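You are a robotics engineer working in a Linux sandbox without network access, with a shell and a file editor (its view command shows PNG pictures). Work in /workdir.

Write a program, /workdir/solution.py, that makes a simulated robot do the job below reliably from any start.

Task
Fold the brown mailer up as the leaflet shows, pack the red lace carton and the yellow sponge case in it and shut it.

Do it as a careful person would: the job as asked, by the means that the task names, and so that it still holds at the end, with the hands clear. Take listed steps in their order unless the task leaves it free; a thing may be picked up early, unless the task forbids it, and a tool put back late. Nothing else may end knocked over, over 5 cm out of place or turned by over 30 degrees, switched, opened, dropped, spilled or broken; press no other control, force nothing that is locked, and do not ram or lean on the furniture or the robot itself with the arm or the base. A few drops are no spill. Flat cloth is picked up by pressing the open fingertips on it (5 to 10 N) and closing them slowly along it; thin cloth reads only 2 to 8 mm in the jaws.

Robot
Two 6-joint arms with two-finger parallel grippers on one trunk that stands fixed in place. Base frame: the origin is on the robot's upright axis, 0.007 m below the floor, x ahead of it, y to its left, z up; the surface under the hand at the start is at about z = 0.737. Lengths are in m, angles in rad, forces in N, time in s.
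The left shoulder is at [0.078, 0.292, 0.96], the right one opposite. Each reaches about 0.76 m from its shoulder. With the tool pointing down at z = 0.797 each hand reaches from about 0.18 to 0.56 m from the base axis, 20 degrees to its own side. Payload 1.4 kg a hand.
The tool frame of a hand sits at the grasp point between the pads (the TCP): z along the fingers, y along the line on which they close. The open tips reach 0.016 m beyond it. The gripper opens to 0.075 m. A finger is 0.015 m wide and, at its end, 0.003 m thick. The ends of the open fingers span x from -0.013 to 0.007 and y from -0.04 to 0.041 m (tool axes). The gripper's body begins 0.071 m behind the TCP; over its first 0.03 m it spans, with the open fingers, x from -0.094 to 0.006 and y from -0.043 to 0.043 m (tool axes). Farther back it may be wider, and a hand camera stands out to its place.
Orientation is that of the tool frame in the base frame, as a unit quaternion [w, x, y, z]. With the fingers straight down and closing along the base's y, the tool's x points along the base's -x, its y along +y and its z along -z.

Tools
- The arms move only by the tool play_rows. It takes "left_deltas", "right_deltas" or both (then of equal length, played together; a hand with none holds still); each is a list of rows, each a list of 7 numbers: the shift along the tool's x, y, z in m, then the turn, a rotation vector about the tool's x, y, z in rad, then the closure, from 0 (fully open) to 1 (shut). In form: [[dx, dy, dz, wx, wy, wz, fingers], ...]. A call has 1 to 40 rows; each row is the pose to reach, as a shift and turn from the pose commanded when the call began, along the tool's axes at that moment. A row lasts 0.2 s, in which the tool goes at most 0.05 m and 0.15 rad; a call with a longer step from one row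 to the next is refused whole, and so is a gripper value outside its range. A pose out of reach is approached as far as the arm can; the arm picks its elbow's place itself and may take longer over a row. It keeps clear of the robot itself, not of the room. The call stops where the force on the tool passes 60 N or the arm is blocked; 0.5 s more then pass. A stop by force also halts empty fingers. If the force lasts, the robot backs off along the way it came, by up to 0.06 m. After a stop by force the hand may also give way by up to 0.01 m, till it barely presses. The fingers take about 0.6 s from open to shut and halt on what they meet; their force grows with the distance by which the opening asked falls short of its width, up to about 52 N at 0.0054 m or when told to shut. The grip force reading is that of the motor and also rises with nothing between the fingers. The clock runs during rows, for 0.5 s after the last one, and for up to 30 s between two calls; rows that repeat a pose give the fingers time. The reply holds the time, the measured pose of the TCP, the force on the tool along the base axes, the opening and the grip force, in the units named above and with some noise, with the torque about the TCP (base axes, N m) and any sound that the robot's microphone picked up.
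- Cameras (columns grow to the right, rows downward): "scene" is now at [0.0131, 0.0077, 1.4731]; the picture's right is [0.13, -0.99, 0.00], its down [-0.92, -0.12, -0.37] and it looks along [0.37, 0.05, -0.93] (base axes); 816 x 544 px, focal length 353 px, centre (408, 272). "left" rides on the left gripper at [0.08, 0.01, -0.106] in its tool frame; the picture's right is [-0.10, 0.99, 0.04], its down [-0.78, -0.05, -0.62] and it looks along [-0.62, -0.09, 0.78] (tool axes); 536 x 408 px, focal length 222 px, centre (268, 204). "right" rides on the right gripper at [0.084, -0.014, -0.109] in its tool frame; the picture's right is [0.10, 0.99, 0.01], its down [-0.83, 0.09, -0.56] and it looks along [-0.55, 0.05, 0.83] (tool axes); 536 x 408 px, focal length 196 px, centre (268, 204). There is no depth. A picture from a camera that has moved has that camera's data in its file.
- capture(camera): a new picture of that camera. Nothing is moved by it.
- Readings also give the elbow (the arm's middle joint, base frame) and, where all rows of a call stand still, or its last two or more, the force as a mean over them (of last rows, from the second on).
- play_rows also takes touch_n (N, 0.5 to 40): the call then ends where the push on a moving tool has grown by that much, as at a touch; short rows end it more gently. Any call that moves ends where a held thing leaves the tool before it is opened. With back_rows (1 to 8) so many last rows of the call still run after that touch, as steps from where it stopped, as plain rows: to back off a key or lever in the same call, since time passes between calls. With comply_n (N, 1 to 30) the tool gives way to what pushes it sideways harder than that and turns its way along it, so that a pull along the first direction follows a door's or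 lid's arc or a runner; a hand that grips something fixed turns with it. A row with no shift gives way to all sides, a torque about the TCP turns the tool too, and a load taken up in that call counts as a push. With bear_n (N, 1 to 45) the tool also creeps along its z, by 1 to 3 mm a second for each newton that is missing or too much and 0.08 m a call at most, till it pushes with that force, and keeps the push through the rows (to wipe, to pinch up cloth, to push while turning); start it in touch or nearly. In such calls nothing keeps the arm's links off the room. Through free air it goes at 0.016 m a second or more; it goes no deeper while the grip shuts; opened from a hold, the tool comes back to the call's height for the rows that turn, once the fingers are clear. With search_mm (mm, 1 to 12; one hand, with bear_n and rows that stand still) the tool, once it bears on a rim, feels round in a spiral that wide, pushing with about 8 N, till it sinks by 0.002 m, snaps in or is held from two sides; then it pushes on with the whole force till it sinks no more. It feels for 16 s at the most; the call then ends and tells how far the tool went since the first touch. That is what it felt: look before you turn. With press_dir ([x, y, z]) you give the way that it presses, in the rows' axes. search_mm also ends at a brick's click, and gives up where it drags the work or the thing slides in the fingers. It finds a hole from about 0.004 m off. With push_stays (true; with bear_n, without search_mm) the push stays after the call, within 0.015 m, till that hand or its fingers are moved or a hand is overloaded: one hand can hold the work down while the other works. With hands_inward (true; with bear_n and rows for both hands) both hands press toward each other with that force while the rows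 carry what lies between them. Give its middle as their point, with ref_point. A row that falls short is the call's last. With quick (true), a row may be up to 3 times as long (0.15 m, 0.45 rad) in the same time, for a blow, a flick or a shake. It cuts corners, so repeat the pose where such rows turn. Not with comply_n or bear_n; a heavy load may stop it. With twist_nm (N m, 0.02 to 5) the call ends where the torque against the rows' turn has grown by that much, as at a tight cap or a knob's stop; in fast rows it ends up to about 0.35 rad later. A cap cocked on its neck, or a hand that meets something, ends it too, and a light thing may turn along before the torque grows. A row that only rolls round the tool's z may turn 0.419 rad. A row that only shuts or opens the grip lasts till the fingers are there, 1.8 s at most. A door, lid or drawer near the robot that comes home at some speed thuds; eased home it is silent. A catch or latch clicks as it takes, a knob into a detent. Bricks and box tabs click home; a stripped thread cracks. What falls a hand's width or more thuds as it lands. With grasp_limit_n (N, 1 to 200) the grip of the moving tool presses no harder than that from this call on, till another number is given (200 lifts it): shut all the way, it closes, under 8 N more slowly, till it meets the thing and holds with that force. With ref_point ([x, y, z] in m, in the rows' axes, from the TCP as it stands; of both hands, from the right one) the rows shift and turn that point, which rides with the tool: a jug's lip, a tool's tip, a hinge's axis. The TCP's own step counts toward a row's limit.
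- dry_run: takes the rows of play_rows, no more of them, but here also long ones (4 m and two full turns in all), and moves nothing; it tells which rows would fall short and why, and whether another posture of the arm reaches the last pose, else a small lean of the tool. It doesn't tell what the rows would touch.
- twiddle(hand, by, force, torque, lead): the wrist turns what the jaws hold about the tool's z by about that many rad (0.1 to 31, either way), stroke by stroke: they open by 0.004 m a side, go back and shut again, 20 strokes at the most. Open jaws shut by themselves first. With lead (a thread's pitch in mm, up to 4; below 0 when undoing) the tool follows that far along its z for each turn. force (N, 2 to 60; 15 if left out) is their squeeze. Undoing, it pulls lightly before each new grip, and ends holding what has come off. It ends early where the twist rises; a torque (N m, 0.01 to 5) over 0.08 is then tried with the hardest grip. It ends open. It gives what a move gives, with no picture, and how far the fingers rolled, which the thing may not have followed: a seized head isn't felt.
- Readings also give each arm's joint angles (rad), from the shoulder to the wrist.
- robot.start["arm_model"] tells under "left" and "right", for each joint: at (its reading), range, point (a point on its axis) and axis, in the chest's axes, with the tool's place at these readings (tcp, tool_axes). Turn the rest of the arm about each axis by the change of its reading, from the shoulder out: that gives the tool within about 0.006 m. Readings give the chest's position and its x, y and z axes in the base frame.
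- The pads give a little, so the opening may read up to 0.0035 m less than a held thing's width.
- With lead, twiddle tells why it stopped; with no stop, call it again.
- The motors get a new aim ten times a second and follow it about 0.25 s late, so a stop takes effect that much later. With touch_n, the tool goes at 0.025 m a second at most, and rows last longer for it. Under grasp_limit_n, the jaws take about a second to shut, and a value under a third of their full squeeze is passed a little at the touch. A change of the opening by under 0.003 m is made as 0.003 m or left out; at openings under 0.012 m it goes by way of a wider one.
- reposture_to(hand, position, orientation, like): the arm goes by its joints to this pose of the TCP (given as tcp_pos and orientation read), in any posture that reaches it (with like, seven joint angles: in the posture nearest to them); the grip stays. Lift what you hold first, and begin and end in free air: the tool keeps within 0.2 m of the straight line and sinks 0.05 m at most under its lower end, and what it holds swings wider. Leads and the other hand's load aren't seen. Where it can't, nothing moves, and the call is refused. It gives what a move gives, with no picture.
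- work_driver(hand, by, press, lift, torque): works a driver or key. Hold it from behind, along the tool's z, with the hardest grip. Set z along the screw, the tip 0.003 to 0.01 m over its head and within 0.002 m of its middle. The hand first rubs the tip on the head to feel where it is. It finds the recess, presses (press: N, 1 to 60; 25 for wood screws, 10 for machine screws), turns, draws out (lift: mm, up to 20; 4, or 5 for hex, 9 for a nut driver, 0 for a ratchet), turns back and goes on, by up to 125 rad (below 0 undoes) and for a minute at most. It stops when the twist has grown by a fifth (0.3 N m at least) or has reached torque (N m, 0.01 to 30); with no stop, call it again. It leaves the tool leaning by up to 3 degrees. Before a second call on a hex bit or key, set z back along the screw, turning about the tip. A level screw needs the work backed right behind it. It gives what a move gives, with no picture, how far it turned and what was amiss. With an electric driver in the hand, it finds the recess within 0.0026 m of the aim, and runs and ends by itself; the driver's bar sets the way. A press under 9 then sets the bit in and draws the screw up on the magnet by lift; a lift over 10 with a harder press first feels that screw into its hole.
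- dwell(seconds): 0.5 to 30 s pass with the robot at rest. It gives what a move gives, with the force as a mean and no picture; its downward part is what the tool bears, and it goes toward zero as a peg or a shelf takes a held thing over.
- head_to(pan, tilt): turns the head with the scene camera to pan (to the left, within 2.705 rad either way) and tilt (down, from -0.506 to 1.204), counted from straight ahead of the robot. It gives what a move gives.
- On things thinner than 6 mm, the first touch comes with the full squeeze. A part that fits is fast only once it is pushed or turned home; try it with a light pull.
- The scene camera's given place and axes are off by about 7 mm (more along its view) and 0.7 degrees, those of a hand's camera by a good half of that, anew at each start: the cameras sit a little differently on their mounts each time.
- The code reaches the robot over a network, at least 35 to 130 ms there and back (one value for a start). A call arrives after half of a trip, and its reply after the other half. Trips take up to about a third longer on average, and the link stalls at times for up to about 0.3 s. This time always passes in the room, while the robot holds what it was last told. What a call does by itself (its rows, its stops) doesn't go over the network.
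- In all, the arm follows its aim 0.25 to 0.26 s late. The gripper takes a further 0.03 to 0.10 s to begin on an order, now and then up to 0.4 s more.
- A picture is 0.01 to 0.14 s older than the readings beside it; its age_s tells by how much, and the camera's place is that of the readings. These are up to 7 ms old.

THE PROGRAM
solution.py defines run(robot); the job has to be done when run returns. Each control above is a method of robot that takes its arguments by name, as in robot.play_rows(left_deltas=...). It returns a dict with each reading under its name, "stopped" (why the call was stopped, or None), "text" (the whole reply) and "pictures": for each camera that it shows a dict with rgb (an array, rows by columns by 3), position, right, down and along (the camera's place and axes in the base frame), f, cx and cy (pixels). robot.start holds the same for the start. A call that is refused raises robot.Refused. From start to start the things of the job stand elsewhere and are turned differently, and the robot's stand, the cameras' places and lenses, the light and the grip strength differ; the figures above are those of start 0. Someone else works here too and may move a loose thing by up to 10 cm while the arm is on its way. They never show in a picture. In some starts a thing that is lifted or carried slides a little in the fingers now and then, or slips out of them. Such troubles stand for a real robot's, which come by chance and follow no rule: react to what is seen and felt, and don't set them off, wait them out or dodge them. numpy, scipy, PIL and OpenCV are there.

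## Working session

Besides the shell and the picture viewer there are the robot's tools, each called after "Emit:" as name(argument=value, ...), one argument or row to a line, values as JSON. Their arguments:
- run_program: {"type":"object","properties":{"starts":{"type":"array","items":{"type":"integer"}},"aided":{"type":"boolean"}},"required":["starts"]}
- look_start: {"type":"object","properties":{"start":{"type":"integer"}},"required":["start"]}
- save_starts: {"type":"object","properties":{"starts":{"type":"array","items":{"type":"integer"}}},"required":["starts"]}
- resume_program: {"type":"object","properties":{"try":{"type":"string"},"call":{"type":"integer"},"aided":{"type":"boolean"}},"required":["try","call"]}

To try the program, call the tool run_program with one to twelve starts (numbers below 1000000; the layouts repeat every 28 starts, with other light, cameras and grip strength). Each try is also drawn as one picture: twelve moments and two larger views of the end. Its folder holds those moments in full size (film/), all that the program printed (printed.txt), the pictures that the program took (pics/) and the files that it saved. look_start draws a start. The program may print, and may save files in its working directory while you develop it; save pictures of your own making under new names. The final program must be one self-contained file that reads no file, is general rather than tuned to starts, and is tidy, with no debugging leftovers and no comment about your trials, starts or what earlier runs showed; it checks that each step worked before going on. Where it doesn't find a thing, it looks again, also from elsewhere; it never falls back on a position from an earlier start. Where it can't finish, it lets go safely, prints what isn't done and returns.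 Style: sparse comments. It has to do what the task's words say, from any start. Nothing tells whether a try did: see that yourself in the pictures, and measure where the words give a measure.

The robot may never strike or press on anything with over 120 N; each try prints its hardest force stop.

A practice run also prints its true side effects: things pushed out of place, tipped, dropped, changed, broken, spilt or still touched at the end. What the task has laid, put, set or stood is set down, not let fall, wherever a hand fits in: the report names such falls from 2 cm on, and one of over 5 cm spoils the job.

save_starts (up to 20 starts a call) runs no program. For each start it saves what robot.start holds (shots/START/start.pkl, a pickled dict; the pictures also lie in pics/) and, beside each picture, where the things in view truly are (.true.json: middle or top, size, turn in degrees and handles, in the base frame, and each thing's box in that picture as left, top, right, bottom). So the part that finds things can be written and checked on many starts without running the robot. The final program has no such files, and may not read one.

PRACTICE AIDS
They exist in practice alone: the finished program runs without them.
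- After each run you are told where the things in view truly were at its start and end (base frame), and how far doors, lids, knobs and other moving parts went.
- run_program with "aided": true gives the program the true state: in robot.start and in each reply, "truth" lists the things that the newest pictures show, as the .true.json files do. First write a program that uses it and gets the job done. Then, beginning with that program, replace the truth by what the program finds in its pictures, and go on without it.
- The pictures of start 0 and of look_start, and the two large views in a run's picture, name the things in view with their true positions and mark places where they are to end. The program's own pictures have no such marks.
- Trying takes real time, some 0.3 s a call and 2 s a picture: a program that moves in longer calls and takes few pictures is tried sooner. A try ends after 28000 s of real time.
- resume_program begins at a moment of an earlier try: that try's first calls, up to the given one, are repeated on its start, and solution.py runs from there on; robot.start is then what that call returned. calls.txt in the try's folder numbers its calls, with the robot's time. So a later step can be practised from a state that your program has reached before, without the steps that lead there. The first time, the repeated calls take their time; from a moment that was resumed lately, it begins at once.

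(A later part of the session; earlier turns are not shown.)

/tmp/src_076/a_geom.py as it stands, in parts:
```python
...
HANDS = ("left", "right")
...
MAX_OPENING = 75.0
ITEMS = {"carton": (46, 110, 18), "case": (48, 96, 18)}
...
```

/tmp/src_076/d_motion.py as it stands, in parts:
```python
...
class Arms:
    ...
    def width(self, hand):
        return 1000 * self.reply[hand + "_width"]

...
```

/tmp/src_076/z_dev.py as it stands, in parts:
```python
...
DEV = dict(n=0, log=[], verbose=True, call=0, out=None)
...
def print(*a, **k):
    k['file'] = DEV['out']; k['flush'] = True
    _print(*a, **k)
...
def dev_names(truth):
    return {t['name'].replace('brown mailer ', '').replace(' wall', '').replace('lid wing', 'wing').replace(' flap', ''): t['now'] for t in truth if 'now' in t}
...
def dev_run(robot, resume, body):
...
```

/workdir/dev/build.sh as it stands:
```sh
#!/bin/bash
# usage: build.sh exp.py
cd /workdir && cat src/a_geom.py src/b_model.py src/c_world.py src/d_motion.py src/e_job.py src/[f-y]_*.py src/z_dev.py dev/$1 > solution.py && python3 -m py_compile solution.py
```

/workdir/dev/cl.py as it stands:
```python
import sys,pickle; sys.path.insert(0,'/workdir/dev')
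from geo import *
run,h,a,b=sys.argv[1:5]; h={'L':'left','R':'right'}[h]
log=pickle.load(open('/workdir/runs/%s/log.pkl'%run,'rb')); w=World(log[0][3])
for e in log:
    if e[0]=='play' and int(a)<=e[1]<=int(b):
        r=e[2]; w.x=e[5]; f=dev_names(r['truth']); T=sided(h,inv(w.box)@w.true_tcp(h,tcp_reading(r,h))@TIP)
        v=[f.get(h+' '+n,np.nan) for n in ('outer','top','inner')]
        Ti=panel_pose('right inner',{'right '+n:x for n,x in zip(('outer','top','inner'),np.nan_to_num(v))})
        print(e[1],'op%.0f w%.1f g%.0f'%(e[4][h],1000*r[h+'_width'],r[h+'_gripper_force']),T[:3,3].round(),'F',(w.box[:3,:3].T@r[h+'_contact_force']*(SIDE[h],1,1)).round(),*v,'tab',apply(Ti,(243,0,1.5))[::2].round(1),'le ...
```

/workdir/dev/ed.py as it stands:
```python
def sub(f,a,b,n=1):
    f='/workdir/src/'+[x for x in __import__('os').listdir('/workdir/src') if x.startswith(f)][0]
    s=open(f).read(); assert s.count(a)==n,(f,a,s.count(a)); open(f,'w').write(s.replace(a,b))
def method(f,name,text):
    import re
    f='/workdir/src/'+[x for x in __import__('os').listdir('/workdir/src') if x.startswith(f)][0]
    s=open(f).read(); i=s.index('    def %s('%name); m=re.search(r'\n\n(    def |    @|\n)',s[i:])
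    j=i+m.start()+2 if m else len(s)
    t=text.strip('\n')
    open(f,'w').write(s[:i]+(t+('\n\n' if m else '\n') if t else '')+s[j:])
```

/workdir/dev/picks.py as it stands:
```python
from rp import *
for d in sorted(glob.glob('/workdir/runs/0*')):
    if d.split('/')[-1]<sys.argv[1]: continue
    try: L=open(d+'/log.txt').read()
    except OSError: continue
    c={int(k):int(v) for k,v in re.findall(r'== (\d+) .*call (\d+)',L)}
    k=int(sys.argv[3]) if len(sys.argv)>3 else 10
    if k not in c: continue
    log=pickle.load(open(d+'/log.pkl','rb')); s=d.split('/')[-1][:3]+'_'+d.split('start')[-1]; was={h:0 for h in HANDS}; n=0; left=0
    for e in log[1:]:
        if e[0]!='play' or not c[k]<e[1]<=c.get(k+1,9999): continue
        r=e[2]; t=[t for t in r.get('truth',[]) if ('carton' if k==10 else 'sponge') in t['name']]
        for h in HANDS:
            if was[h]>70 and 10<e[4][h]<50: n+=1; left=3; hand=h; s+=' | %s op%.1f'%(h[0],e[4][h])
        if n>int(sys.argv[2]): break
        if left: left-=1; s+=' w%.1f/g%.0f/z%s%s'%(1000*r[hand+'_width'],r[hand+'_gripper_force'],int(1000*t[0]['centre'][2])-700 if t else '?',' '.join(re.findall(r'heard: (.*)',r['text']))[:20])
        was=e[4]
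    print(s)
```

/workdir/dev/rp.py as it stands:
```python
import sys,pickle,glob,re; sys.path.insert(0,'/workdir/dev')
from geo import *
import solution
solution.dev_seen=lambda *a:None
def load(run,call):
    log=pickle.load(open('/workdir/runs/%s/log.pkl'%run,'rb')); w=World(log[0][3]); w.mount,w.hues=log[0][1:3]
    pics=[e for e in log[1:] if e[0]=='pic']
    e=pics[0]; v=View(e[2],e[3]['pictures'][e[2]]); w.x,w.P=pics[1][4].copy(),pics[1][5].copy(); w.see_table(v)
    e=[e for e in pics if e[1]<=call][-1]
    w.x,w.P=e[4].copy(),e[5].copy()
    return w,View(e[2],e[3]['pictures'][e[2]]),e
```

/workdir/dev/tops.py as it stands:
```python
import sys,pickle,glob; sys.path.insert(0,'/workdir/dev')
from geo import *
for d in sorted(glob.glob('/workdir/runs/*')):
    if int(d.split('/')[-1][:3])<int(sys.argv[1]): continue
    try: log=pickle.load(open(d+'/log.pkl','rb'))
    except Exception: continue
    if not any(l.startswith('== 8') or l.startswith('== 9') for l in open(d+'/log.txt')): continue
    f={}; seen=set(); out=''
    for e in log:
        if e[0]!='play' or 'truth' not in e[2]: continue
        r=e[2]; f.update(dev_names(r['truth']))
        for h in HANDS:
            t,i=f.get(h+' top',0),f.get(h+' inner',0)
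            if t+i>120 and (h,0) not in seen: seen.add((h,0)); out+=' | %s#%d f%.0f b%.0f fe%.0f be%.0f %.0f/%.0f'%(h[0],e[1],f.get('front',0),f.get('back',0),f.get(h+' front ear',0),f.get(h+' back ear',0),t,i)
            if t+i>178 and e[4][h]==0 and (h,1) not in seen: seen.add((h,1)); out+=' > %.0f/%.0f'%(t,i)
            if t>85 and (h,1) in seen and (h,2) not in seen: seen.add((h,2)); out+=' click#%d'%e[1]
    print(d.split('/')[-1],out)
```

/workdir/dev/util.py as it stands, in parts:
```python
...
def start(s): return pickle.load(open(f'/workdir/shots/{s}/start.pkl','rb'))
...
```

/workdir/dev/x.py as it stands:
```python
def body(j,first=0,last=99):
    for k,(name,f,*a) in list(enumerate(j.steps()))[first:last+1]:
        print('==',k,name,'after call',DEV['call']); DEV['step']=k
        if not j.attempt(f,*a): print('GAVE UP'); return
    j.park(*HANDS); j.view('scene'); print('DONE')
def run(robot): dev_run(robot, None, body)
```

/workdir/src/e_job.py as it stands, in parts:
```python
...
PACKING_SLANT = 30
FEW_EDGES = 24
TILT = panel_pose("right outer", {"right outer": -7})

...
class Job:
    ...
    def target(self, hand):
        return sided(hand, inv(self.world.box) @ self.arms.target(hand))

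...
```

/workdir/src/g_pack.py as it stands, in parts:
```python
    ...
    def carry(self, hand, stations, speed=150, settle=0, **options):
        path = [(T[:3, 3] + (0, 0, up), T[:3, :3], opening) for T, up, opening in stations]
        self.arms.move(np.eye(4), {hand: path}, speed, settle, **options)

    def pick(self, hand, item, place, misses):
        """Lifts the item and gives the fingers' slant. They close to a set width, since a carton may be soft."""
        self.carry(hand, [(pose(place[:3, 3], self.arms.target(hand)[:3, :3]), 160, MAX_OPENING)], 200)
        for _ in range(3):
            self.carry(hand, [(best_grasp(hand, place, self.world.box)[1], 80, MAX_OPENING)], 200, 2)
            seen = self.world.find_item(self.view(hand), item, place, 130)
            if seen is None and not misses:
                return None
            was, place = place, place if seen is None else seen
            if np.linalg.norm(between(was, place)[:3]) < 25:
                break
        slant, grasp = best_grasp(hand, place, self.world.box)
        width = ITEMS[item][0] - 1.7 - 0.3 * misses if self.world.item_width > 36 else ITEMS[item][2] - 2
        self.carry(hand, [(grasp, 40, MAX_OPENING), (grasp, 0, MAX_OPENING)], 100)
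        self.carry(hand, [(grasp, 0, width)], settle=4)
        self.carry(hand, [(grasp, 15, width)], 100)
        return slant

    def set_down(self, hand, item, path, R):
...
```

Emit:
resume_program(
  try="078_start20",
  call=179,
)

```text
start 20: the program ran to its end; ended at 563 s after 99 calls; force stops 0; side effects: lace carton broken; lace carton is still touched; picture: runs/080_start20/film.png
truly, at the start (base frame, m): brown mailer middle [0.396, -0.014, 0.724], turned -110.0 degrees; red lace carton middle [0.453, 0.365, 0.731], turned -95.0 degrees; brown mailer inside top [0.399, -0.015, 0.725], turned -110.0 degrees; yellow sponge case middle [0.417, -0.395, 0.731], turned 54.0 degrees; brown mailer right wall top middle [0.336, -0.178, 0.724], turned to 0.0 degrees (shut 90.0, open 0.0); brown mailer right inner wall middle [0.324, -0.21, 0.724], turned to 0.0 degrees (shut 90.0, open 0.0); brown mailer right outer wall middle [0.348, -0.145, 0.724], turned to 0.0 degrees (shut 90.0, open 0.0); brown mailer right back ear middle [0.44, -0.174, 0.724], turned to 0.0 degrees (shut 90.0, open 0.0); brown mailer left front ear middle [0.351, 0.146, 0.724], turned to -0.0 degrees (shut 90.0, open 0.0); brown mailer right front ear middle [0.259, -0.107, 0.724], turned to -0.0 degrees (shut 90.0, open 0.0); brown mailer front wall middle [0.304, 0.02, 0.724], turned to 0.0 degrees (shut 90.0, open 0.0); brown mailer left outer wall middle [0.444, 0.118, 0.724], turned to 0.0 degrees (shut 90.0, open 0.0); brown mailer left wall top middle [0.456, 0.15, 0.724], turned to 0.0 degrees (shut 90.0, open 0.0); brown mailer left inner wall middle [0.468, 0.183, 0.724], turned to 0.0 degrees (shut 90.0, open 0.0); brown mailer right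 lid wing middle [0.538, -0.194, 0.724], turned to 0.0 degrees (shut 90.0, open 0.0); brown mailer back wall middle [0.488, -0.048, 0.724], turned to -0.0 degrees (shut 90.0, open 0.0)
truly, at the end (base frame, m): brown mailer middle [0.38, 0.002, 0.724], turned -88.0 degrees; red lace carton middle [0.452, 0.366, 0.731], turned -96.0 degrees; brown mailer inside top [0.384, 0.002, 0.725], turned -88.0 degrees; yellow sponge case middle [0.417, -0.395, 0.731], turned 54.0 degrees; brown mailer left lid wing middle [0.444, 0.126, 0.853], turned to 0.1 degrees (shut 90.0, open 0.0); brown mailer left outer wall middle [0.376, 0.111, 0.755], turned to 89.6 degrees (shut 90.0, open 0.0); brown mailer left wall top middle [0.376, 0.107, 0.787], turned to 91.1 degrees (shut 90.0, open 0.0); brown mailer left inner wall middle [0.376, 0.104, 0.755], turned to 88.2 degrees (shut 90.0, open 0.0); lace stud middle [0.756, 0.388, 0.739], turned -96.0 degrees; lace holder middle [0.778, 0.301, 0.729], turned -96.0 degrees; brown mailer right wall top middle [0.385, -0.103, 0.787], turned to 91.3 degrees (shut 90.0, open 0.0); brown mailer right lid wing middle [0.454, -0.115, 0.853], turned to 0.0 degrees (shut 90.0, open 0.0); brown mailer back wall middle [0.447, 0.005, 0.755], turned to 89.0 degrees (shut 90.0, open 0.0); brown mailer right outer wall middle [0.385, -0.106, 0.755], turned to 89.6 degrees (shut 90.0, open 0.0); brown mailer right inner wall middle [0.385, -0.099, 0.755], turned to 88.0 degrees (shut 90.0, open 0.0); brown mailer lid middle [0.449, 0.005, 0.852], turned to 0.1 degrees (shut 90.0, open 0.0)
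truly, parts that move: brown mailer right wall top turns from 90 (shut) to 0 (open) degrees: 0 at the start, 0 to 91.3 on the way, 91.3 at the end; brown mailer right inner wall turns from 90 (shut) to 0 (open) degrees: 0 at the start, 0 to 88 on the way, 88 at the end; brown mailer right outer wall turns from 90 (shut) to 0 (open) degrees: 0 at the start, 0 to 89.6 on the way, 89.6 at the end; brown mailer right back ear turns from 90 (shut) to 0 (open) degrees: 0 at the start, 0 to 0 on the way, 0 at the end; brown mailer left front ear turns from 90 (shut) to 0 (open) degrees: -0 at the start, -0 to -0 on the way, -0 at the end; brown mailer right front ear turns from 90 (shut) to 0 (open) degrees: -0 at the start, -0 to -0 on the way, -0 at the end; brown mailer front wall turns from 90 (shut) to 0 (open) degrees: 0 at the start, 0 to 0 on the way, 0 at the end; brown mailer left outer wall turns from 90 (shut) to 0 (open) degrees: 0 at the start, 0 to 89.6 on the way, 89.6 at the end
```

```bash
cd /workdir; grep '^>' runs/080_start20/log.txt; grep -c crack runs/080_start20/log.txt
```

```text
> air 49 45.8:46.1/g0 45.6:46.1/g0 45.4:45.0/g0 45.2:45.0/g0 45.0:45.0/g0 44.8:45.0/g0 44.6:45.0/g0
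> air 52 45.8:46.1/g0 45.6:46.1/g0 45.4:45.0/g0 45.2:45.0/g0 45.0:45.0/g0 44.8:45.0/g0 44.6:45.0/g0
> air 60 45.8:46.1/g0 45.6:46.1/g0 45.4:45.0/g0 45.2:45.0/g0 45.0:45.0/g0 44.8:45.0/g0 44.6:45.0/g0
> on 52 45.8:46.1/g0 45.6:46.1/g0 45.6:46.1/g0 45.4:45.5/g2 45.4:45.7/g2 45.2:45.4/g4 45.2:45.7/g2
> on 60 45.8:45.7/g1 45.6:46.1/g1 45.6:46.1/g0 45.4:45.5/g2 45.4:45.7/g2 45.2:45.4/g3 45.2:45.5/g0CRACK
> lim 1 44.3:44.6/g0 43.0:42.7/g0 0.0:40.0/g2
> lim 2 44.3:43.0/g0 43.0:41.9/g0 0.0:39.2/g6
> lim 3 44.3:45.4/g0 43.0:42.3/g0 0.0:39.1/g6
> lim 4 44.3:45.2/g0 43.0:42.1/g0 0.0:39.4/g3
1
```

```bash
cd /workdir/dev; grep -n "grasp_limit" /tmp/src_068/g_pack.py; grep crack ../runs/080_start20/log.txt ../runs/079_start20/log.txt | cut -c1-200; python3 - <<'E'
from rp import *
for d in sorted(glob.glob('/workdir/runs/07[678]*')):
    log=pickle.load(open(d+'/log.pkl','rb'))
    g=[e[2]['left_gripper_force'] for e in log[1:] if e[0]=='play' and e[4]['left']==0 and 7<1000*e[2]['left_width']<9.5]
    print(d.split('start')[-1],'%.0f'%np.percentile(g+[0],85),end='; ')
E
python3 picks.py 065 2 | grep -v "^07[6-9]" | cut -c1-120; sed -n 180,183p ../runs/079_start20/calls.txt | cut -c1-200;  grep -n "" ../runs/080_start20/calls.txt | sed -n 248,254p | cut -c1-160
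```

```text
33:        self.carry(hand, [(grasp, 0, 0)], settle=10, grasp_limit_n=1.5)
68:            self.go(hand, [REST], grasp_limit_n=200)
../runs/080_start20/log.txt:#254 t514 | L [-365,87,8] e[-1,0,0] F[1,3,-1] w46  heard: crack
../runs/079_start20/log.txt:#191 t409 | L [-364,88,9] e[0,1,1] F[0,0,3] w44  heard: crack stopped in row 3 (left hand): the held thing left the tool; the commanded pose is now the measured one
1 59; 10 59; 2 51; 3 60; 7 0; 11 24; 12 52; 14 56; 15 50; 16 60; 17 27; 7 58; 9 56; 18 56; 19 22; 20 25; 21 0; 25 55; 26 30; 27 17; 9 0; 065_0
065_22
065_23
065_4
065_5
066_0
068_0
072_10
072_2
072_6
180 395.8 s play_rows
181 397.2 s play_rows
182 398.4 s play_rows
183 399.6 s play_rows
248:248 501.0 s play_rows
249:249 507.0 s play_rows
250:250 508.4 s play_rows
251:251 509.6 s play_rows
252:252 510.6 s play_rows
253:253 512.0 s play_rows
254:254 513.6 s play_rows
```

```bash
cd /workdir/dev; python3 - <<'E'
from rp import *
for d in sorted(glob.glob('/workdir/runs/07[2678]*')):
    log=[e for e in pickle.load(open(d+'/log.pkl','rb'))[1:] if e[0]=='play']; s=[]
    for a,e in zip(log,log[1:]):
        for h in HANDS:
            if a[4][h]>70 and 42<e[4][h]<48: s.append('%s%+.1f/%.0f/%.1fs'%(h[0],1000*e[2][h+'_width']-e[4][h],e[2][h+'_gripper_force'],e[2]['time_s']-a[2]['time_s'])+'!'*('crack' in e[2]['text']))
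    if s: print(d.split('start')[-1],*s[:3],*[x.split('/')[0][1:] for x in s[3:]])
log=[e for e in pickle.load(open('/workdir/runs/080_start20/log.pkl','rb'))[1:] if e[0]=='play' and 225<e[1]<256]
print(*['%.1f:%.2f/%.1fs'%(e[4]['left'],1000*e[2]['left_width'],e[2]['time_s']-a[2]['time_s']) for a,e in zip(log,log[1:])])
E
grep -c . ../runs/073_start10/log.txt; grep -v "^#\|TRUE\|seen" ../runs/073_start10/log.txt | head -20 | cut -c1-200
```

```text
1 l+0.8/7/2.1s r+1.0/8/2.1s
10 l+0.7/6/2.2s r+1.3/11/2.2s
2 l+1.0/6/2.4s r+1.1/8/2.0s
3 l+0.8/8/2.2s r+1.3/10/2.0s
12 l+1.2/7/2.0s r+1.6/10/2.1s
14 l+0.6/5/2.2s r+1.6/11/2.0s
15 l+1.1/7/2.2s r+1.3/7/2.2s
16 r-0.3/0/2.2s r+0.3/0/2.2s r-0.5/0/2.1s +0.3 +0.6 +0.6 +0.0 +0.3 -0.5 +0.3 -0.5 +0.6 +0.0 +0.3 -0.5 -0.5 -0.5 +0.6 +0.0 +0.3 +0.6 -0.5 -0.5 +0.6
17 l+0.9/6/2.0s
7 l+0.9/7/2.0s r+1.0/8/2.3s
18 l+1.0/8/2.0s r+1.4/10/2.2s
19 l+0.7/6/2.0s r+1.1/8/2.0s
20 l+0.0/0/1.4s! l+0.6/1/2.2s l-0.4/0/2.1s -0.1 +0.2 -0.4 +0.2 +0.3 -0.1 +0.2 -0.4 -0.4 -0.4 +0.2 -0.4 -0.1 -0.1 -0.4 -0.4 -0.4 -0.4 +0.2 -0.1 +0.2 -0.4 -0.4 -0.4 -0.4
25 l+0.1/0/2.3s! l+0.0/0/2.2s l+0.3/0/2.0s +0.2 -0.3 -0.1 +1.2 +1.0
26 l+0.4/0/1.7s! l-0.1/0/2.3s l+0.0/0/2.2s +0.3 -0.5 -0.5 +0.0 -0.4 -0.3 +0.2 -0.5 +0.3 -0.4 -0.1 +0.2 +0.5 -0.5 +0.5 -0.5 +0.4 -0.1 +0.4 -0.1 +0.2 +0.0 +0.8
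27 l+0.9/7/2.1s l+1.1/8/2.2s r+1.4/10/2.2s
52.0:52.00/1.4s 45.6:46.10/1.2s 52.0:52.00/1.4s 45.6:46.10/6.0s 52.0:52.00/1.2s 45.4:45.50/1.4s 52.0:51.50/1.2s 45.4:45.70/6.0s 52.0:51.70/1.4s 45.2:45.40/1.0s 45.2:45.40/1.0s 52.0:52.40/1.4s 45.2:45.70/1.2s 60.0:59.80/1.5s 45.8:45.70/1.4s 60.0:59.90/1.4s 45.6:46.10/6.0s 60.0:59.90/1.2s 45.6:46.10/1.2s 60.0:59.90/1.4s 45.4:45.50/1.2s 60.0:60.50/1.8s 45.4:45.70/6.0s 60.0:59.80/1.4s 45.2:45.40/1.2s 45.2:45.40/1.0s 60.0:60.50/1.4s 45.2:45.50/1.6s 52.0:51.70/1.4s
19
lim 200 from 74.6 ask 45.0 w45.2 g4.0 up w45.2 g4.0 [[0.429, 0.28, 0.742]]
lim 200 from 74.9 ask 44.5 w45.0 g6.4 up w45.0 g6.1 [[0.43, 0.279, 0.742]]
lim 200 from 74.9 ask 44.0 w44.2 g8.4 up w44.2 g8.8 [[0.431, 0.28, 0.747]]
lim 200 from 74.9 ask 44.0 w43.7 g9.5 up w43.7 g9.2 [[0.432, 0.28, 0.744]]
lim 200 from 53.6 ask 45.0 w44.7 g0.9 up w44.7 g0.7 [[0.431, 0.279, 0.743]]
lim 200 from 53.8 ask 44.5 w45.0 g0.2 up w45.0 g0.1 [[0.432, 0.28, 0.744]]
lim 200 from 53.8 ask 44.0 w44.5 g3.2 up w44.5 g3.2 [[0.432, 0.28, 0.743]]
lim 200 from 54.3 ask 44.0 w43.4 g8.9 up w43.4 g9.1 [[0.431, 0.28, 0.743]]
lim 2 from 74.9 ask 45.0 w45.0 g0.0 up w45.0 g0.0 [[0.432, 0.28, 0.729]]
lim 2 from 74.9 ask 44.5 w45.0 g0.0 up w45.0 g0.0 [[0.432, 0.28, 0.729]]
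lim 2 from 74.9 ask 44.0 w43.4 g8.8 up w43.4 g8.8 [[0.432, 0.279, 0.743]]
lim 2 from 74.9 ask 44.0 w43.4 g8.7 up w43.4 g8.9 [[0.431, 0.279, 0.742]]
lim 2 from 54.3 ask 45.0 w44.7 g1.6 up w44.7 g1.6 [[0.432, 0.279, 0.742]]
lim 2 from 53.8 ask 44.5 w44.2 g2.1 up w44.2 g2.9 [[0.432, 0.279, 0.742]]
lim 2 from 54.1 ask 44.0 w43.4 g7.7 up w43.4 g7.7 [[0.432, 0.279, 0.742]]
lim 2 from 54.6 ask 44.0 w43.4 g9.1 up w43.4 g9.1 [[0.431, 0.279, 0.742]]
```

```bash
cd /workdir/dev; cat > x_g.py <<'E'
def body(j):
    h='left'; T=j.arms.target(h); up=[0]
    def cl(o,n=1,**k):
        j.arms.slipped=False
        j.carry(h,[(T,up[0],o)],settle=n,**k); r=j.arms.reply
        return '%.1f/%.0f%s%s'%(j.arms.width(h),r[h+'_gripper_force'],'s'*j.arms.slipped,'CRACK'*('crack' in j.arms.heard))
    DEV['verbose']=False
    for a,o,lim in ((50,45.3,200),(50,45.3,3),(55,45.3,200),(75,45.3,200),(50,44.8,200),(50,44.3,200)):
        s=[]; cl(75,grasp_limit_n=lim)
        for k in range(14):
            cl(a); s.append(cl(o))
            if 'CRACK' in s[-1]: break
        print('>',a,o,lim,*s)
        if 'CRACK' in s[-1]: break
def run(robot): dev_run(robot, ('078_start25',172) if robot.start['time_s']<385 else ('078_start26',182), body)
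E
./build.sh x_g.py
```

```text
(no output)
```

Emit:
resume_program(
  try="078_start25",
  call=172,
)

```text
start 25: the program ran to its end; ended at 588 s after 176 calls; force stops 0; side effects: none; picture: runs/081_start25/film.png
truly, at the start (base frame, m): brown mailer middle [0.339, -0.026, 0.727], turned -68.0 degrees; red lace carton middle [0.396, 0.353, 0.735], turned 77.0 degrees; brown mailer inside top [0.342, -0.024, 0.729], turned -68.0 degrees; yellow sponge case middle [0.34, -0.44, 0.735], turned 33.0 degrees; brown mailer left outer wall middle [0.287, 0.104, 0.727], turned to 0.0 degrees (shut 90.0, open 0.0); brown mailer left wall top middle [0.274, 0.137, 0.727], turned to 0.0 degrees (shut 90.0, open 0.0); brown mailer left back ear middle [0.379, 0.135, 0.727], turned to 0.0 degrees (shut 90.0, open 0.0); brown mailer left inner wall middle [0.261, 0.168, 0.727], turned to 0.0 degrees (shut 90.0, open 0.0); brown mailer left front ear middle [0.199, 0.064, 0.727], turned to -0.0 degrees (shut 90.0, open 0.0); brown mailer back wall middle [0.43, 0.01, 0.727], turned to -0.0 degrees (shut 90.0, open 0.0); brown mailer left lid wing middle [0.476, 0.158, 0.727], turned to 0.0 degrees (shut 90.0, open 0.0); brown mailer front wall middle [0.248, -0.062, 0.727], turned to 0.0 degrees (shut 90.0, open 0.0); brown mailer lid middle [0.519, 0.046, 0.727], turned to 0.0 degrees (shut 90.0, open 0.0); brown mailer right outer wall middle [0.39, -0.156, 0.727], turned to 0.0 degrees (shut 90.0, open 0.0); brown mailer right back ear middle [0.478, -0.116, 0.727], turned to 0.0 degrees (shut 90.0, open 0.0); brown mailer tuck flap middle [0.606, 0.08, 0.727], turned to -0.0 degrees (shut 90.0, open 0.0)
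truly, at the end (base frame, m): brown mailer middle [0.386, -0.015, 0.727], turned -94.0 degrees; red lace carton middle [0.396, 0.354, 0.735], turned 77.0 degrees; brown mailer inside top [0.39, -0.016, 0.729], turned -94.0 degrees; yellow sponge case middle [0.34, -0.44, 0.735], turned 33.0 degrees; lace stud middle [0.633, 0.337, 0.743], turned -91.0 degrees; lace stud middle [0.632, 0.295, 0.743], turned -91.0 degrees; brown mailer left outer wall middle [0.394, 0.093, 0.759], turned to 89.6 degrees (shut 90.0, open 0.0); lace stud middle [0.634, 0.421, 0.743], turned -91.0 degrees; brown mailer left front ear middle [0.357, 0.092, 0.758], turned to 89.6 degrees (shut 90.0, open 0.0); brown mailer left wall top middle [0.394, 0.09, 0.79], turned to 90.5 degrees (shut 90.0, open 0.0); brown mailer left inner wall middle [0.394, 0.086, 0.759], turned to 88.8 degrees (shut 90.0, open 0.0); brown mailer left back ear middle [0.431, 0.087, 0.758], turned to 89.6 degrees (shut 90.0, open 0.0); orange elastic lace middle [0.664, 0.336, 0.743]; lace holder middle [0.664, 0.336, 0.733], turned -91.0 degrees; orange elastic lace middle [0.664, 0.378, 0.743]; brown mailer left lid wing middle [0.464, 0.1, 0.857], turned to 0.0 degrees (shut 90.0, open 0.0)
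truly, parts that move: brown mailer left outer wall turns from 90 (shut) to 0 (open) degrees: 0 at the start, -0.3 to 90.4 on the way, 89.6 at the end; brown mailer left wall top turns from 90 (shut) to 0 (open) degrees: 0 at the start, 0 to 99.1 on the way, 90.5 at the end; brown mailer left back ear turns from 90 (shut) to 0 (open) degrees: 0 at the start, 0 to 149 on the way, 89.6 at the end; brown mailer left inner wall turns from 90 (shut) to 0 (open) degrees: 0 at the start, 0 to 110.9 on the way, 88.8 at the end; brown mailer left front ear turns from 90 (shut) to 0 (open) degrees: -0 at the start, -48.4 to 147.6 on the way, 89.6 at the end; brown mailer back wall turns from 90 (shut) to 0 (open) degrees: -0 at the start, -1.2 to 88.8 on the way, 88.8 at the end; brown mailer left lid wing turns from 90 (shut) to 0 (open) degrees: 0 at the start, 0 to 0 on the way, 0 at the end; brown mailer front wall turns from 90 (shut) to 0 (open) degrees: 0 at the start, 0 to 152 on the way, 87.9 at the end
```

```bash
cd /workdir; grep '^>' runs/081_*/log.txt
```

```text
> 50 45.3 200 45.1/11 45.8/4 45.1/12 45.8/4 45.1/11 45.8/4 45.1/11 45.8/4 45.1/11 45.8/4 45.1/11 45.5/4 45.1/11 45.8/4
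> 50 45.3 3 45.5/4 45.1/9 45.5/5 45.5/5 45.5/5 45.1/10 45.3/6s 45.3/6s 44.9/0 44.0/0 44.0/0 44.0/0 44.0/0 44.2/0
> 55 45.3 200 45.1/0 45.1/0 45.1/0 45.1/0 45.1/0 45.1/0 45.1/0 45.1/0 45.1/0 45.1/0 45.1/0 45.1/0 45.1/0 45.1/0
> 75 45.3 200 45.1/0 45.1/0 45.1/0 45.1/0 45.1/0 45.1/0 45.1/0 45.1/0 45.1/0 45.1/0 45.1/0 45.1/0 45.1/0 45.1/0
> 50 44.8 200 45.1/0 45.1/0 45.1/0 45.1/0 45.1/0 45.1/0 45.1/0 45.1/0 45.1/0 45.1/0 45.1/0 45.1/0 45.1/0 45.1/0
> 50 44.3 200 44.0/0 44.0/0 44.0/0 44.0/0 44.0/0 44.0/0 44.0/0 44.0/0 44.0/0 44.0/0 44.0/0 44.0/0 44.0/0 44.0/0
```

```bash
cd /workdir/dev; ./lg 078_start18 11 14 | grep "w75\|w4" | cut -c1-80; cat > x_g.py <<'E'
def body(j):
    h='right'; T=j.arms.target(h); up=[0]
    def cl(o,n=1,**k):
        j.arms.slipped=False
        j.carry(h,[(T,up[0],o)],settle=n,**k); r=j.arms.reply
        return '%.0f%s'%(r[h+'_gripper_force'],'s'*j.arms.slipped)
    DEV['verbose']=False
    for a,o,n in ((75,46.3,4),(75,47.1,4),(75,47.1,0),(62,47.1,1),(56,47.1,1),(54,47.1,1)):
        s=[]; cl(75)
        for k in range(36):
            cl(a,2); s.append(cl(o,n))
        print('>',a,o,n,':',*s)
def run(robot): dev_run(robot, ('078_start18',int(open('/workdir/dev/call').read())), body)
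E
./lg 078_start18 11 14 | grep "w75" | tail -1 | sed 's/#\([0-9]*\).*/\1/' > call; cat call; ./build.sh x_g.py
```

```text
#189 t391 | R [372,-2,163] e[-1,0,3] F[-2,-4,-1] w75 
#190 t393 | R [373,-2,89] e[0,0,1] F[0,0,1] w75 
#192 t394 | R [377,1,10] e[1,1,2] F[-1,-1,2] w75 
#193 t396 | R [377,0,10] e[2,1,2] F[-1,-2,1] w48 
#194 t397 | R [378,-1,22] e[2,-1,-1] F[0,1,-2] w48 
#195 t399 | R [190,-9,25] e[0,1,0] F[2,-4,1] w48 
192
```

Emit:
resume_program(
  try="078_start18",
  call=192,
)

```text
start 18: the program ran to its end; ended at 1045 s after 442 calls; force stops 0; side effects: shine sponge is still touched; picture: runs/082_start18/film.png
truly, at the start (base frame, m): brown mailer middle [0.41, -0.029, 0.739], turned -85.0 degrees; red lace carton middle [0.387, 0.351, 0.747], turned -153.0 degrees; brown mailer inside top [0.414, -0.029, 0.741], turned -85.0 degrees; yellow sponge case middle [0.389, -0.376, 0.747], turned 29.0 degrees; brown mailer right front ear middle [0.325, -0.172, 0.739], turned to -0.0 degrees (shut 90.0, open 0.0); brown mailer left front ear middle [0.302, 0.097, 0.739], turned to -0.0 degrees (shut 90.0, open 0.0); brown mailer front wall middle [0.312, -0.037, 0.739], turned to 0.0 degrees (shut 90.0, open 0.0); brown mailer right outer wall middle [0.421, -0.169, 0.739], turned to 0.0 degrees (shut 90.0, open 0.0); brown mailer right wall top middle [0.424, -0.204, 0.739], turned to 0.0 degrees (shut 90.0, open 0.0); brown mailer right inner wall middle [0.427, -0.238, 0.739], turned to 0.0 degrees (shut 90.0, open 0.0); brown mailer left outer wall middle [0.398, 0.11, 0.739], turned to 0.0 degrees (shut 90.0, open 0.0); brown mailer left wall top middle [0.395, 0.145, 0.739], turned to 0.0 degrees (shut 90.0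, open 0.0); brown mailer left inner wall middle [0.393, 0.179, 0.739], turned to 0.0 degrees (shut 90.0, open 0.0); brown mailer right back ear middle [0.517, -0.156, 0.739], turned to 0.0 degrees (shut 90.0, open 0.0); brown mailer left back ear middle [0.495, 0.113, 0.739], turned to 0.0 degrees (shut 90.0, open 0.0); brown mailer back wall middle [0.508, -0.021, 0.739], turned to -0.0 degrees (shut 90.0, open 0.0)
truly, at the end (base frame, m): brown mailer middle [0.376, -0.005, 0.739], turned -88.0 degrees; red lace carton middle [0.385, 0.037, 0.75], turned -178.0 degrees; brown mailer inside top [0.38, -0.005, 0.741], turned -88.0 degrees; yellow sponge case middle [0.39, -0.377, 0.747], turned 29.0 degrees; brown mailer right outer wall middle [0.38, -0.113, 0.771], turned to 89.6 degrees (shut 90.0, open 0.0); brown mailer right front ear middle [0.343, -0.111, 0.77], turned to 89.6 degrees (shut 90.0, open 0.0); brown mailer right wall top middle [0.38, -0.11, 0.802], turned to 90.7 degrees (shut 90.0, open 0.0); brown mailer right back ear middle [0.417, -0.109, 0.77], turned to 89.6 degrees (shut 90.0, open 0.0); brown mailer right inner wall middle [0.38, -0.106, 0.771], turned to 88.6 degrees (shut 90.0, open 0.0); brown mailer right lid wing middle [0.449, -0.123, 0.869], turned to 0.1 degrees (shut 90.0, open 0.0); red t-shirt middle [0.689, -0.379, 0.77], its own corners (two of the hem, then the upper outer ends) [[0.61, -0.381, 0.739], [0.682, -0.375, 0.739], [0.735, -0.478, 0.739], [0.636, -0.301, 0.739]], the middle of its top edge [0.772, -0.403, 0.743], 20% lying open; brown mailer left wall top middle [0.373, 0.1, 0.802], turned to 90.6 degrees (shut 90.0, open 0.0); brown mailer left front ear middle [0.336, 0.099, 0.77], turned to 89.6 degrees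 (shut 90.0, open 0.0); brown mailer left lid wing middle [0.441, 0.118, 0.869], turned to 0.0 degrees (shut 90.0, open 0.0); brown mailer left outer wall middle [0.373, 0.104, 0.771], turned to 89.6 degrees (shut 90.0, open 0.0); brown mailer left inner wall middle [0.373, 0.096, 0.771], turned to 88.7 degrees (shut 90.0, open 0.0)
truly, parts that move: brown mailer right front ear turns from 90 (shut) to 0 (open) degrees: -0 at the start, -33 to 147.2 on the way, 89.6 at the end; brown mailer left front ear turns from 90 (shut) to 0 (open) degrees: -0 at the start, -33 to 149.3 on the way, 89.6 at the end; brown mailer front wall turns from 90 (shut) to 0 (open) degrees: 0 at the start, 0 to 148.2 on the way, 89.1 at the end; brown mailer right outer wall turns from 90 (shut) to 0 (open) degrees: 0 at the start, 0 to 90.4 on the way, 89.6 at the end; brown mailer right wall top turns from 90 (shut) to 0 (open) degrees: 0 at the start, 0 to 99.2 on the way, 90.7 at the end; brown mailer right inner wall turns from 90 (shut) to 0 (open) degrees: 0 at the start, 0 to 101.4 on the way, 88.6 at the end; brown mailer left outer wall turns from 90 (shut) to 0 (open) degrees: 0 at the start, -0.1 to 90.4 on the way, 89.6 at the end; brown mailer left wall top turns from 90 (shut) to 0 (open) degrees: 0 at the start, 0 to 99 on the way, 90.6 at the end
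```

```bash
cd /workdir; grep '^>' runs/082_*/log.txt
```

```text
> 75 46.3 4 : 9 16 15 16 15 16 15 16 16 16 15 10 16 16 15 16 16 15 16 16 16 16 16 16 15 15 16 15 16 16 15 15 16 16 15 15
> 75 47.1 4 : 6 54s 5 5 5 6 6 5 5 6 5 6 6 6 6 5 53s 5 5 6 5 5 6 5 5 5 53s 5 6 6 6 5 6 5 6 53s
> 75 47.1 0 : 4 6 5 5 6 6 6 6 5 6 6 6 6 6 5 5 5 6 6 6 5 5 5 5 6 5 6 5 6 5 6 5 6 5 6 22
> 62 47.1 1 : 7 6 6 6 5 6 5 6 6 6 6 5 6 5 6 6 6 6 6 6 6 6 5 6 6 6 5 5 6 5 6 6 6 5 6 6
> 56 47.1 1 : 6 6 6 6 6 6 6 5 5 6 6 6 6 6 6 6 6 6 6 6 6 6 5 6 6 6 5 6 6 6 6 6 6 6 6 6
> 54 47.1 1 : 6 6 6 6 5 5 6 6 6 6 6 6 5 6 5 6 6 6 6 6 5 5 6 5 6 6 6 6 5 6 6 5 5 6 6 6
```

```bash
cd /workdir/dev; python3 - <<'E'
from rp import *
for run,h,c0 in (('082_start18','right',192),('080_start20','left',179),('081_start25','left',172)):
  log=[e for e in pickle.load(open('/workdir/runs/%s/log.pkl'%run,'rb'))[1:] if e[0]=='play' and e[1]>=c0]
  f=lambda i:'[%.1f w%.1f g%.0f %.1fs %s]'%(log[i][4][h],1000*log[i][2][h+'_width'],log[i][2][h+'_gripper_force'],log[i][2]['time_s']-log[i-1][2]['time_s'],str(log[i][2]['stopped'] or '')[11:17])
  for i in range(2,len(log)-2):
    r=log[i][2]
    if r['stopped'] or 20<r[h+'_gripper_force']<30 or 'crack' in r['text']: print(run[:3],log[i][1],f(i-1),f(i),f(i+1))
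  if run[:3]=='082':
    for k in range(6):
        print(*['%.0f'%(10*(log[i][2]['time_s']-log[i-1][2]['time_s'])) for i in range(1,len(log)) if log[i][4][h]<50][36*k+4*(k>1):][:36+4*(k==1)])
    print([l for e in log if e[2]['stopped'] for l in e[2]['text'].split('\n') if not l.startswith(('left','right','chest'))][:5])
E
```

```text
082 270 [75.0 w74.7 g0 1.7s ] [47.1 w47.1 g54 1.7s row 6 ] [47.1 w47.1 g54 1.0s ]
082 301 [75.0 w74.7 g0 1.8s ] [47.1 w47.1 g54 1.6s row 6 ] [47.1 w47.1 g53 1.0s ]
082 322 [75.0 w74.7 g0 1.7s ] [47.1 w47.1 g53 1.7s row 6 ] [47.1 w47.1 g53 1.0s ]
082 341 [75.0 w74.7 g0 1.7s ] [47.1 w47.1 g54 1.7s row 6 ] [47.1 w47.1 g53 1.0s ]
082 415 [75.0 w75.0 g0 1.8s ] [47.1 w47.7 g22 1.0s ] [75.0 w74.7 g0 1.2s ]
20 20 20 22 20 22 20 22 20 22 20 18 20 22 20 21 20 22 20 22 18 22 22 21 22 20 21 20 22 22 20 20 20 22 20 21
20 17 10 21 20 21 20 20 22 20 22 20 21 21 20 22 20 16 10 20 20 20 22 20 22 20 22 20 17 10 21 22 20 21 20 20 20 20 17 10
12 14 12 12 12 14 12 13 12 13 12 13 12 13 12 13 12 14 12 13 12 13 12 12 13 12 13 12 13 12 13 12 13 12 13 10
12 12 12 12 12 12 12 11 12 12 12 12 12 12 12 11 12 11 12 11 12 11 12 11 12 12 12 12 12 11 11 12 11 12 11 12
10 11 10 12 12 11 10 11 12 11 12 12 11 12 12 11 14 11 12 12 12 9 12 10 14 14 12 12 12 12 12 12 10 12 12 13
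10 12 12 12 12 12 12 10 10 12 12 12 10 12 10 11 10 11 12 11 12 10 12 11 10 11 12 12 12 13 12 12 12 12 10 12
['time_s: 536.6', 'head pan, tilt: [-0.035, 1.093]', 'stopped in row 6 (right hand): the held thing left the tool; the commanded pose is now the measured one', 'time_s: 593.0', 'head pan, tilt: [-0.035, 1.093]']
080 236 [52.0 w51.7 g0 1.4s ] [45.2 w45.4 g4 1.0s row 3 ] [45.2 w45.4 g4 1.0s ]
080 251 [60.0 w59.8 g0 1.4s ] [45.2 w45.4 g3 1.2s row 3 ] [45.2 w45.4 g3 1.0s ]
080 254 [60.0 w60.5 g0 1.4s ] [45.2 w45.5 g0 1.6s ] [52.0 w51.7 g0 1.4s ]
081 216 [50.0 w50.2 g0 1.2s ] [45.3 w45.3 g6 1.2s row 2 ] [45.3 w45.3 g6 1.0s ]
081 219 [50.0 w50.4 g0 1.1s ] [45.3 w45.3 g5 1.2s row 2 ] [45.3 w45.3 g6 1.0s ]
```

```bash
cd /workdir/dev; python3 - <<'E'
from ed import *
sub('g','''        width = ITEMS[item][0] - 1.7 - 0.3 * misses if self.world.item_width > 36 else ITEMS[item][2] - 2
        self.carry(hand, [(grasp, 40, MAX_OPENING), (grasp, 0, MAX_OPENING)], 100)
        self.carry(hand, [(grasp, 0, width)], settle=4)
        self.carry(hand, [(grasp, 15, width)], 100)
        return slant
''','''        width = ITEMS[item][0 if self.world.item_width > 36 else 2]
        self.carry(hand, [(grasp, 40, MAX_OPENING), (grasp, 0, MAX_OPENING)], 100)
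        for opening in width - SQUEEZE[item] - np.arange(0, 3, 0.4):
            self.carry(hand, [(grasp, 0, width + 10)], settle=1)
            self.carry(hand, [(grasp, 0, opening)], settle=1)
            if self.arms.reply[hand + "_gripper_force"] > 1.8:
                self.carry(hand, [(grasp, 15, opening)], 100)
                return slant
        self.carry(hand, [(grasp, 0, MAX_OPENING), (grasp, 40, MAX_OPENING)], 100)
        return None
''')
sub('g','They close to a set width, since a carton may be soft.','They close no more than needed, since a carton is soft.')
sub('e','FEW_EDGES = 24\n','SQUEEZE = {"carton": 0.5, "case": 1.7}\nFEW_EDGES = 24\n')
E
./build.sh x.py; ./lg 078_start9 7 34 | grep -v "seen\|MOVED" | cut -c1-200 | tail -n +4 | head -20; ./lg 078_start21 7 12 | cut -c1-220
```

```text
#110 t261 | L [-72,-49,41] e[3,1,2] F[-1,-1,4] w2 BOX[0.389,-0.046,0.739] -88.0 0 Lfe=149
#111 t264 | L [-107,-32,41] e[2,1,1] F[0,-2,2] w2 BOX[0.388,-0.046,0.739] -88.0 0 Lfe=84
#112 t273 | l [-109,-34,40] e[0,0,1] F[-1,-1,1] w2 | R [76,-49,40] e[1,2,1] F[-1,3,3] w2 BOX[0.386,-0.044,0.739] -89.0 0 Rfe=149
#113 t276 | R [109,-34,41] e[0,0,1] F[-1,8,0] w2 Rfe=83
#114 t278 | L [-109,-38,108] e[-1,0,-1] F[3,7,-1] w40 | R [107,-36,106] e[-2,1,-3] F[0,-1,-3] w40 
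#115 t280 | L [-215,-7,111] e[1,-1,1] F[4,5,0] w0 | R [213,-13,111] e[-2,1,1] F[-1,5,-1] w0 
  TRUE [0.386, -0.044, 0.739] -89.0 tilt 0 Lbe=79 Rfe=82
== 8 lock one side wall after call 116
  TRUE [0.386, -0.044, 0.739] -89.0 tilt 0 Lbe=79 Rfe=82
  TRUE [0.386, -0.044, 0.739] -89.0 tilt 0 Lbe=79 Rfe=82
#119 t284 | R [105,72,52] e[0,0,1] F[-2,2,1] w40 
#120 t286 | R [105,72,50] e[0,-1,0] F[2,-3,0] w2 BOX[0.387,-0.043,0.739] -89.0 0 Rbe=91
#121 t292 | R [105,32,38] e[0,-1,0] F[0,1,3] w2 BOX[0.388,-0.043,0.74] -90.0 0 back=84 Rbe=90
  TRUE [0.388, -0.043, 0.74] -90.0 tilt 0 Rfe=82
#123 t294 | R [106,31,36] e[1,-1,-1] F[0,0,4] w2 BOX[0.389,-0.044,0.739] -90.0 0 back=86
#124 t295 | R [110,32,36] e[1,0,-1] F[-1,1,0] w2 BOX[0.389,-0.044,0.751] -91.0 6 Router=6
#125 t297 | L [-229,9,15] e[-2,1,-2] F[-1,-2,1] w0 BOX[0.39,-0.046,0.751] -91.0 6 
#126 t299 | R [108,31,34] e[-3,17,16] F[1,-7,15] w2 BOX[0.39,-0.044,0.739] -91.0 0 back=87 Louter=10 Ltop=5 Linner=4 Rbe=90 Router=1
#127 t302 | L [-152,6,106] e[-6,-2,-6] F[-3,0,-3] w0 BOX[0.388,-0.045,0.741] -90.0 1 Lbe=81 Louter=34 Ltop=53 Linner=13 Rbe=92
#128 t306 | L [-97,9,24] e[-3,1,0] F[-6,-4,4] w34 BOX[0.389,-0.045,0.739] -90.0 0 Lfe=101 Lbe=101 Louter=2 Ltop=157 Linner=9 Rbe=91
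== 7 turn the front ears in after call 107
#108 t238 | L [-141,-59,40] e[-2,3,2] F[1,-1,3] w59 | R [140,-65,38] e[0,-2,0] F[-1,-1,2] w60 BOX[0.405,0.009,0.727] -92.0 0 front=79 back=36 Rfe=-20
#109 t241 | L [-141,-60,40] e[-1,2,2] F[0,-2,0] w2 | R [140,-62,38] e[0,1,0] F[0,0,1] w2 BOX[0.397,0.01,0.727] -90.0 0 front=87 Lfe=9 Rfe=9
#110 t249 | L [-73,-50,41] e[2,0,2] F[-2,-2,6] w2 BOX[0.396,0.01,0.727] -90.0 0 Lfe=149 Rfe=8
#111 t252 | L [-109,-36,41] e[0,-2,1] F[2,4,4] w2 BOX[0.394,0.011,0.727] -89.0 0 Lfe=84
#112 t257 | R [78,-48,40] e[3,2,1] F[2,-3,2] w2 BOX[0.391,0.009,0.727] -90.0 0 Lfe=83 Rfe=139 right hand out of reach, approached as far as the arm can: row 20 (row 20: the arm would meet the other arm; short b
RETRY a move fell short: out of reach
#113 t257 | L [-109,-36,41] e[0,0,0] F[0,2,4] w2 | R [78,-48,40] e[0,0,0] F[2,-3,2] w2 
#114 t259 | L [-109,-32,70] e[0,1,-1] F[0,0,-2] w22 
#115 t261 | R [77,-46,65] e[2,1,-4] F[2,0,-2] w22 BOX[0.386,0.025,0.742] -97.0 13 front=82 back=35 Lfe=80 Rfe=108
#116 t264 | L [-215,-14,110] e[0,-1,0] F[1,3,-1] w0 | R [218,-8,109] e[3,-1,-1] F[0,5,-1] w2 BOX[0.359,-0.087,0.758] -65.0 26 front=67 back=32 Rfe=66
#117 t267 | L [-139,-61,37] e[0,2,-1] F[0,-1,3] w60 | R [140,-61,35] e[1,1,-3] F[-1,-1,3] w60 BOX[0.351,-0.063,0.742] -71.0 13 front=80 Lfe=69
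```

```bash
cd /workdir/dev; python3 tops.py 078 | cut -c1-140; c=$(python3 tops.py 078 | grep start19 | sed 's/.*| r#[^|]*click#\([0-9]*\).*/\1/'); python3 cl.py 078_start19 R $((c-4)) $((c+5)); grep -ho "heard: [a-z ,;]*" ../runs/07[678]*/log.txt | cut -c1-30 | sort | uniq -c;  grep -c "heard: click" ../runs/07[678]*/log.txt | cut -d: -f2 | xargs
```

```text
078_start18  | l#128 f88 b87 fe90 be90 99/48 > 70/110 click#138 | r#149 f88 b87 fe90 be90 99/50 > 79/101 click#159
078_start19  | r#133 f87 b86 fe90 be90 98/48 > 69/111 | l#153 f88 b86 fe90 be90 99/44 > 69/111 click#168
078_start20  | r#133 f90 b88 fe90 be90 99/49 > 74/106 click#146 | l#157 f88 b88 fe90 be90 100/49 > 70/110 click#168
078_start25  | l#128 f86 b87 fe90 be90 99/48 > 69/111 click#138 | r#149 f88 b87 fe90 be90 99/50 > 80/101 click#161
078_start26  | r#134 f88 b86 fe90 be90 98/51 > 77/103 click#148 | l#159 f88 b87 fe90 be90 99/50 > 70/111 click#171
078_start27  | r#128 f88 b86 fe90 be90 99/49 > 69/111 click#147 | l#160 f88 b87 fe90 be90 99/48 > 69/111 click#169
078_start9  | l#128 f87 b87 fe101 be101 157/9 > 86/94 click#177bash: 078_start19: value too great for base (error token is "078_start19")
```

```bash
cd /workdir/dev; grep "heard: click" ../runs/078_start19/log.txt | cut -c1-5;  python3 cl.py 078_start19 R 135 148; grep -ho "heard: [a-z ,;]*" ../runs/07[678]*/log.txt | cut -c1-24 | sort | uniq -c;  grep -c "heard: click" ../runs/07[678]*/log.txt | cut -d: -f2 | xargs
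```

```text
#139 
#165 
135 op0 w8.6 g58 [102.  14.  25.] F [-4.  1.  2.] 90.0 68.9 111.1 tab [102.   2.] lean1 
136 op13 w12.9 g2 [103.  18.  29.] F [-0.  0.  2.] 89.6 70.2 105.1 tab [96.6  2.2] lean1 
137 op17 w17.0 g1 [104.  22.  27.] F [ 1. -1.  4.] 89.2 75.4 95.5 tab [91.5  2.4] lean0 
138 op0 w12.3 g8 [105.  23.  27.] F [ 2. -1.  2.] 89.9 69.4 106.5 tab [97.3  2.2] lean0 
139 op0 w10.0 g10 [107.  22.  24.] F [ 1. -4. 11.] 90.3 79.9 100.5 tab [102.1   0.8] lean-0 click
140 op0 w9.9 g10 [108.  21.  22.] F [ 0. -3. 17.] 90.3 79.9 100.4 tab [101.9   0.8] lean-0 
141 op0 w10.0 g10 [108.  21.  21.] F [ 2. -4. 21.] 90.4 79.9 100.4 tab [102.    0.7] lean-1 
142 op12 w14.2 g0 [109.  13.  11.] F [ 0. -0. 16.] 89.6 80.5 98.8 tab [100.8   0.8] lean-0 
143 op16 w17.2 g0 [111.  14.   8.] F [ 0. -1. 25.] 89.6 81.1 98.2 tab [100.8   0.7] lean-1 
144 op22 w23.0 g0 [104.   8.  25.] F [ 1. -2. -1.] 89.6 81.1 98.2 tab [100.8   0.7] lean0 
145 op22 w23.0 g0 [105.   8.  25.] F [ 1. -1.  1.] 89.6 81.1 98.2 tab [100.8   0.7] lean-0 
146 op0 w0.0 g44 [216. -11. 109.] F [ 1. -2. -2.] 89.6 81.1 98.2 tab [100.8   0.7] lean-0 
148 op0 w8.6 g58 [105.   7.  24.] F [-1. -1.  1.] 89.8 80.7 99.7 tab [102.    0.7] lean-0 
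     33 heard: click, click
      3 heard: crack stopped in 
2 2 2 2 0 0 2 2 2 2 2 2 1 2 2 2 0 2 2 2 0
```

```bash
cd /workdir/dev; python3 cl.py 078_start18 R 154 160;  python3 cl.py 078_start19 L 161 168; python3 - <<'E'
from rp import *
for d in sorted(glob.glob('/workdir/runs/07[2678]*')):
    log=[e for e in pickle.load(open(d+'/log.pkl','rb'))[1:] if e[0]=='play']; s=[]
    for i,e in enumerate(log):
        if 'heard: click' in e[2]['text']:
            h=max(HANDS,key=lambda h:np.abs(log[i][3][h]-log[i-1][3][h]).sum()+abs(log[i][4][h]-log[i-1][4][h]))
            k=next(k for k in range(i,i+9) if log[k][4][h]==22)
            s.append(h[0]+','.join('%.0f'%dev_names(x[2]['truth']).get(h+' top',0) for x in log[i:k+1])+'@%.0f'%e[2][h+'_contact_force'][2])
    if s: print(d.split('start')[-1],*s,end=' | ')
E
```

```text
154 op17 w17.4 g0 [105.  22.  26.] F [0. 1. 2.] 89.6 79.3 100.0 tab [100.8   0.9] lean0 
155 op0 w9.3 g11 [103.  22.  26.] F [ 1. -1.  3.] 89.7 80.3 100.0 tab [101.9   0.8] lean0 click
156 op0 w9.3 g11 [105.  22.  23.] F [ 1. -5. 13.] 90.0 80.3 100.0 tab [101.9   0.7] lean-0 
157 op0 w9.3 g11 [106.  20.  21.] F [ 1. -3. 12.] 89.9 80.3 100.0 tab [101.9   0.8] lean-0 
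158 op0 w9.3 g10 [106.  20.  19.] F [ 1. -4. 19.] 90.2 80.8 99.5 tab [101.9   0.7] lean-0 
159 op12 w12.1 g0 [106.  17.  15.] F [-0. -1. 25.] 89.6 90.7 88.6 tab [100.7  -0.4] lean-0 
160 op16 w15.8 g0 [107.  16.  11.] F [-6. -4. 25.] 89.5 90.7 88.6 tab [100.7  -0.4] lean-0 
161 op0 w10.9 g10 [103.  21.  22.] F [-0. -7. 23.] 89.8 69.7 107.5 tab [98.8  2.1] lean0 
162 op12 w14.0 g9 [105.  17.  16.] F [ 5. -6. 25.] 90.5 69.0 108.2 tab [98.8  2. ] lean0 
163 op17 w15.9 g0 [104.  21.  26.] F [ 1. -0. -2.] 89.7 69.6 106.9 tab [98.   2.1] lean0 
164 op0 w9.0 g15 [103.  20.  25.] F [-1.  1. -0.] 90.0 69.5 110.5 tab [101.9   2. ] lean1 
165 op0 w9.3 g11 [106.  20.  18.] F [-2. -8. 25.] 89.8 81.8 98.6 tab [102.    0.6] lean0 click
166 op0 w9.3 g11 [107.  20.  16.] F [-0. -6. 25.] 90.0 81.8 98.5 tab [101.9   0.6] lean-0 
167 op0 w9.3 g11 [107.  19.  14.] F [ 0. -7. 28.] 90.3 82.6 97.8 tab [102.    0.4] lean-0 
168 op12 w12.4 g1 [109.  15.   9.] F [-1. -3. 27.] 89.9 91.1 88.2 tab [100.7  -0.5] lean-0 
10 l91,91,91@19 r80,82,90,91,91@16 | 2 l92,92,92@22 r91,91,91@23 | 6 r80,80,92,92,92@11 l91,91,91@19 | 1 l92,92,92@29 r80,91,91,91@22 | 10 l80,80,91,91,91@18 r81,90,90,90@21 | 2 l90,91,91@26 r80,91,91,92@23 | 3 l80,92,92,91@32 r80,80,91,92,91@21 | 12 l91,91,91@27 r82,91,91,91@27 | 14 l81,81,84,91,91,90@22 r80,81,82,92,91,91@29 | Traceback (most recent call last):
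  File "<stdin>", line 7, in <module>
StopIteration
```

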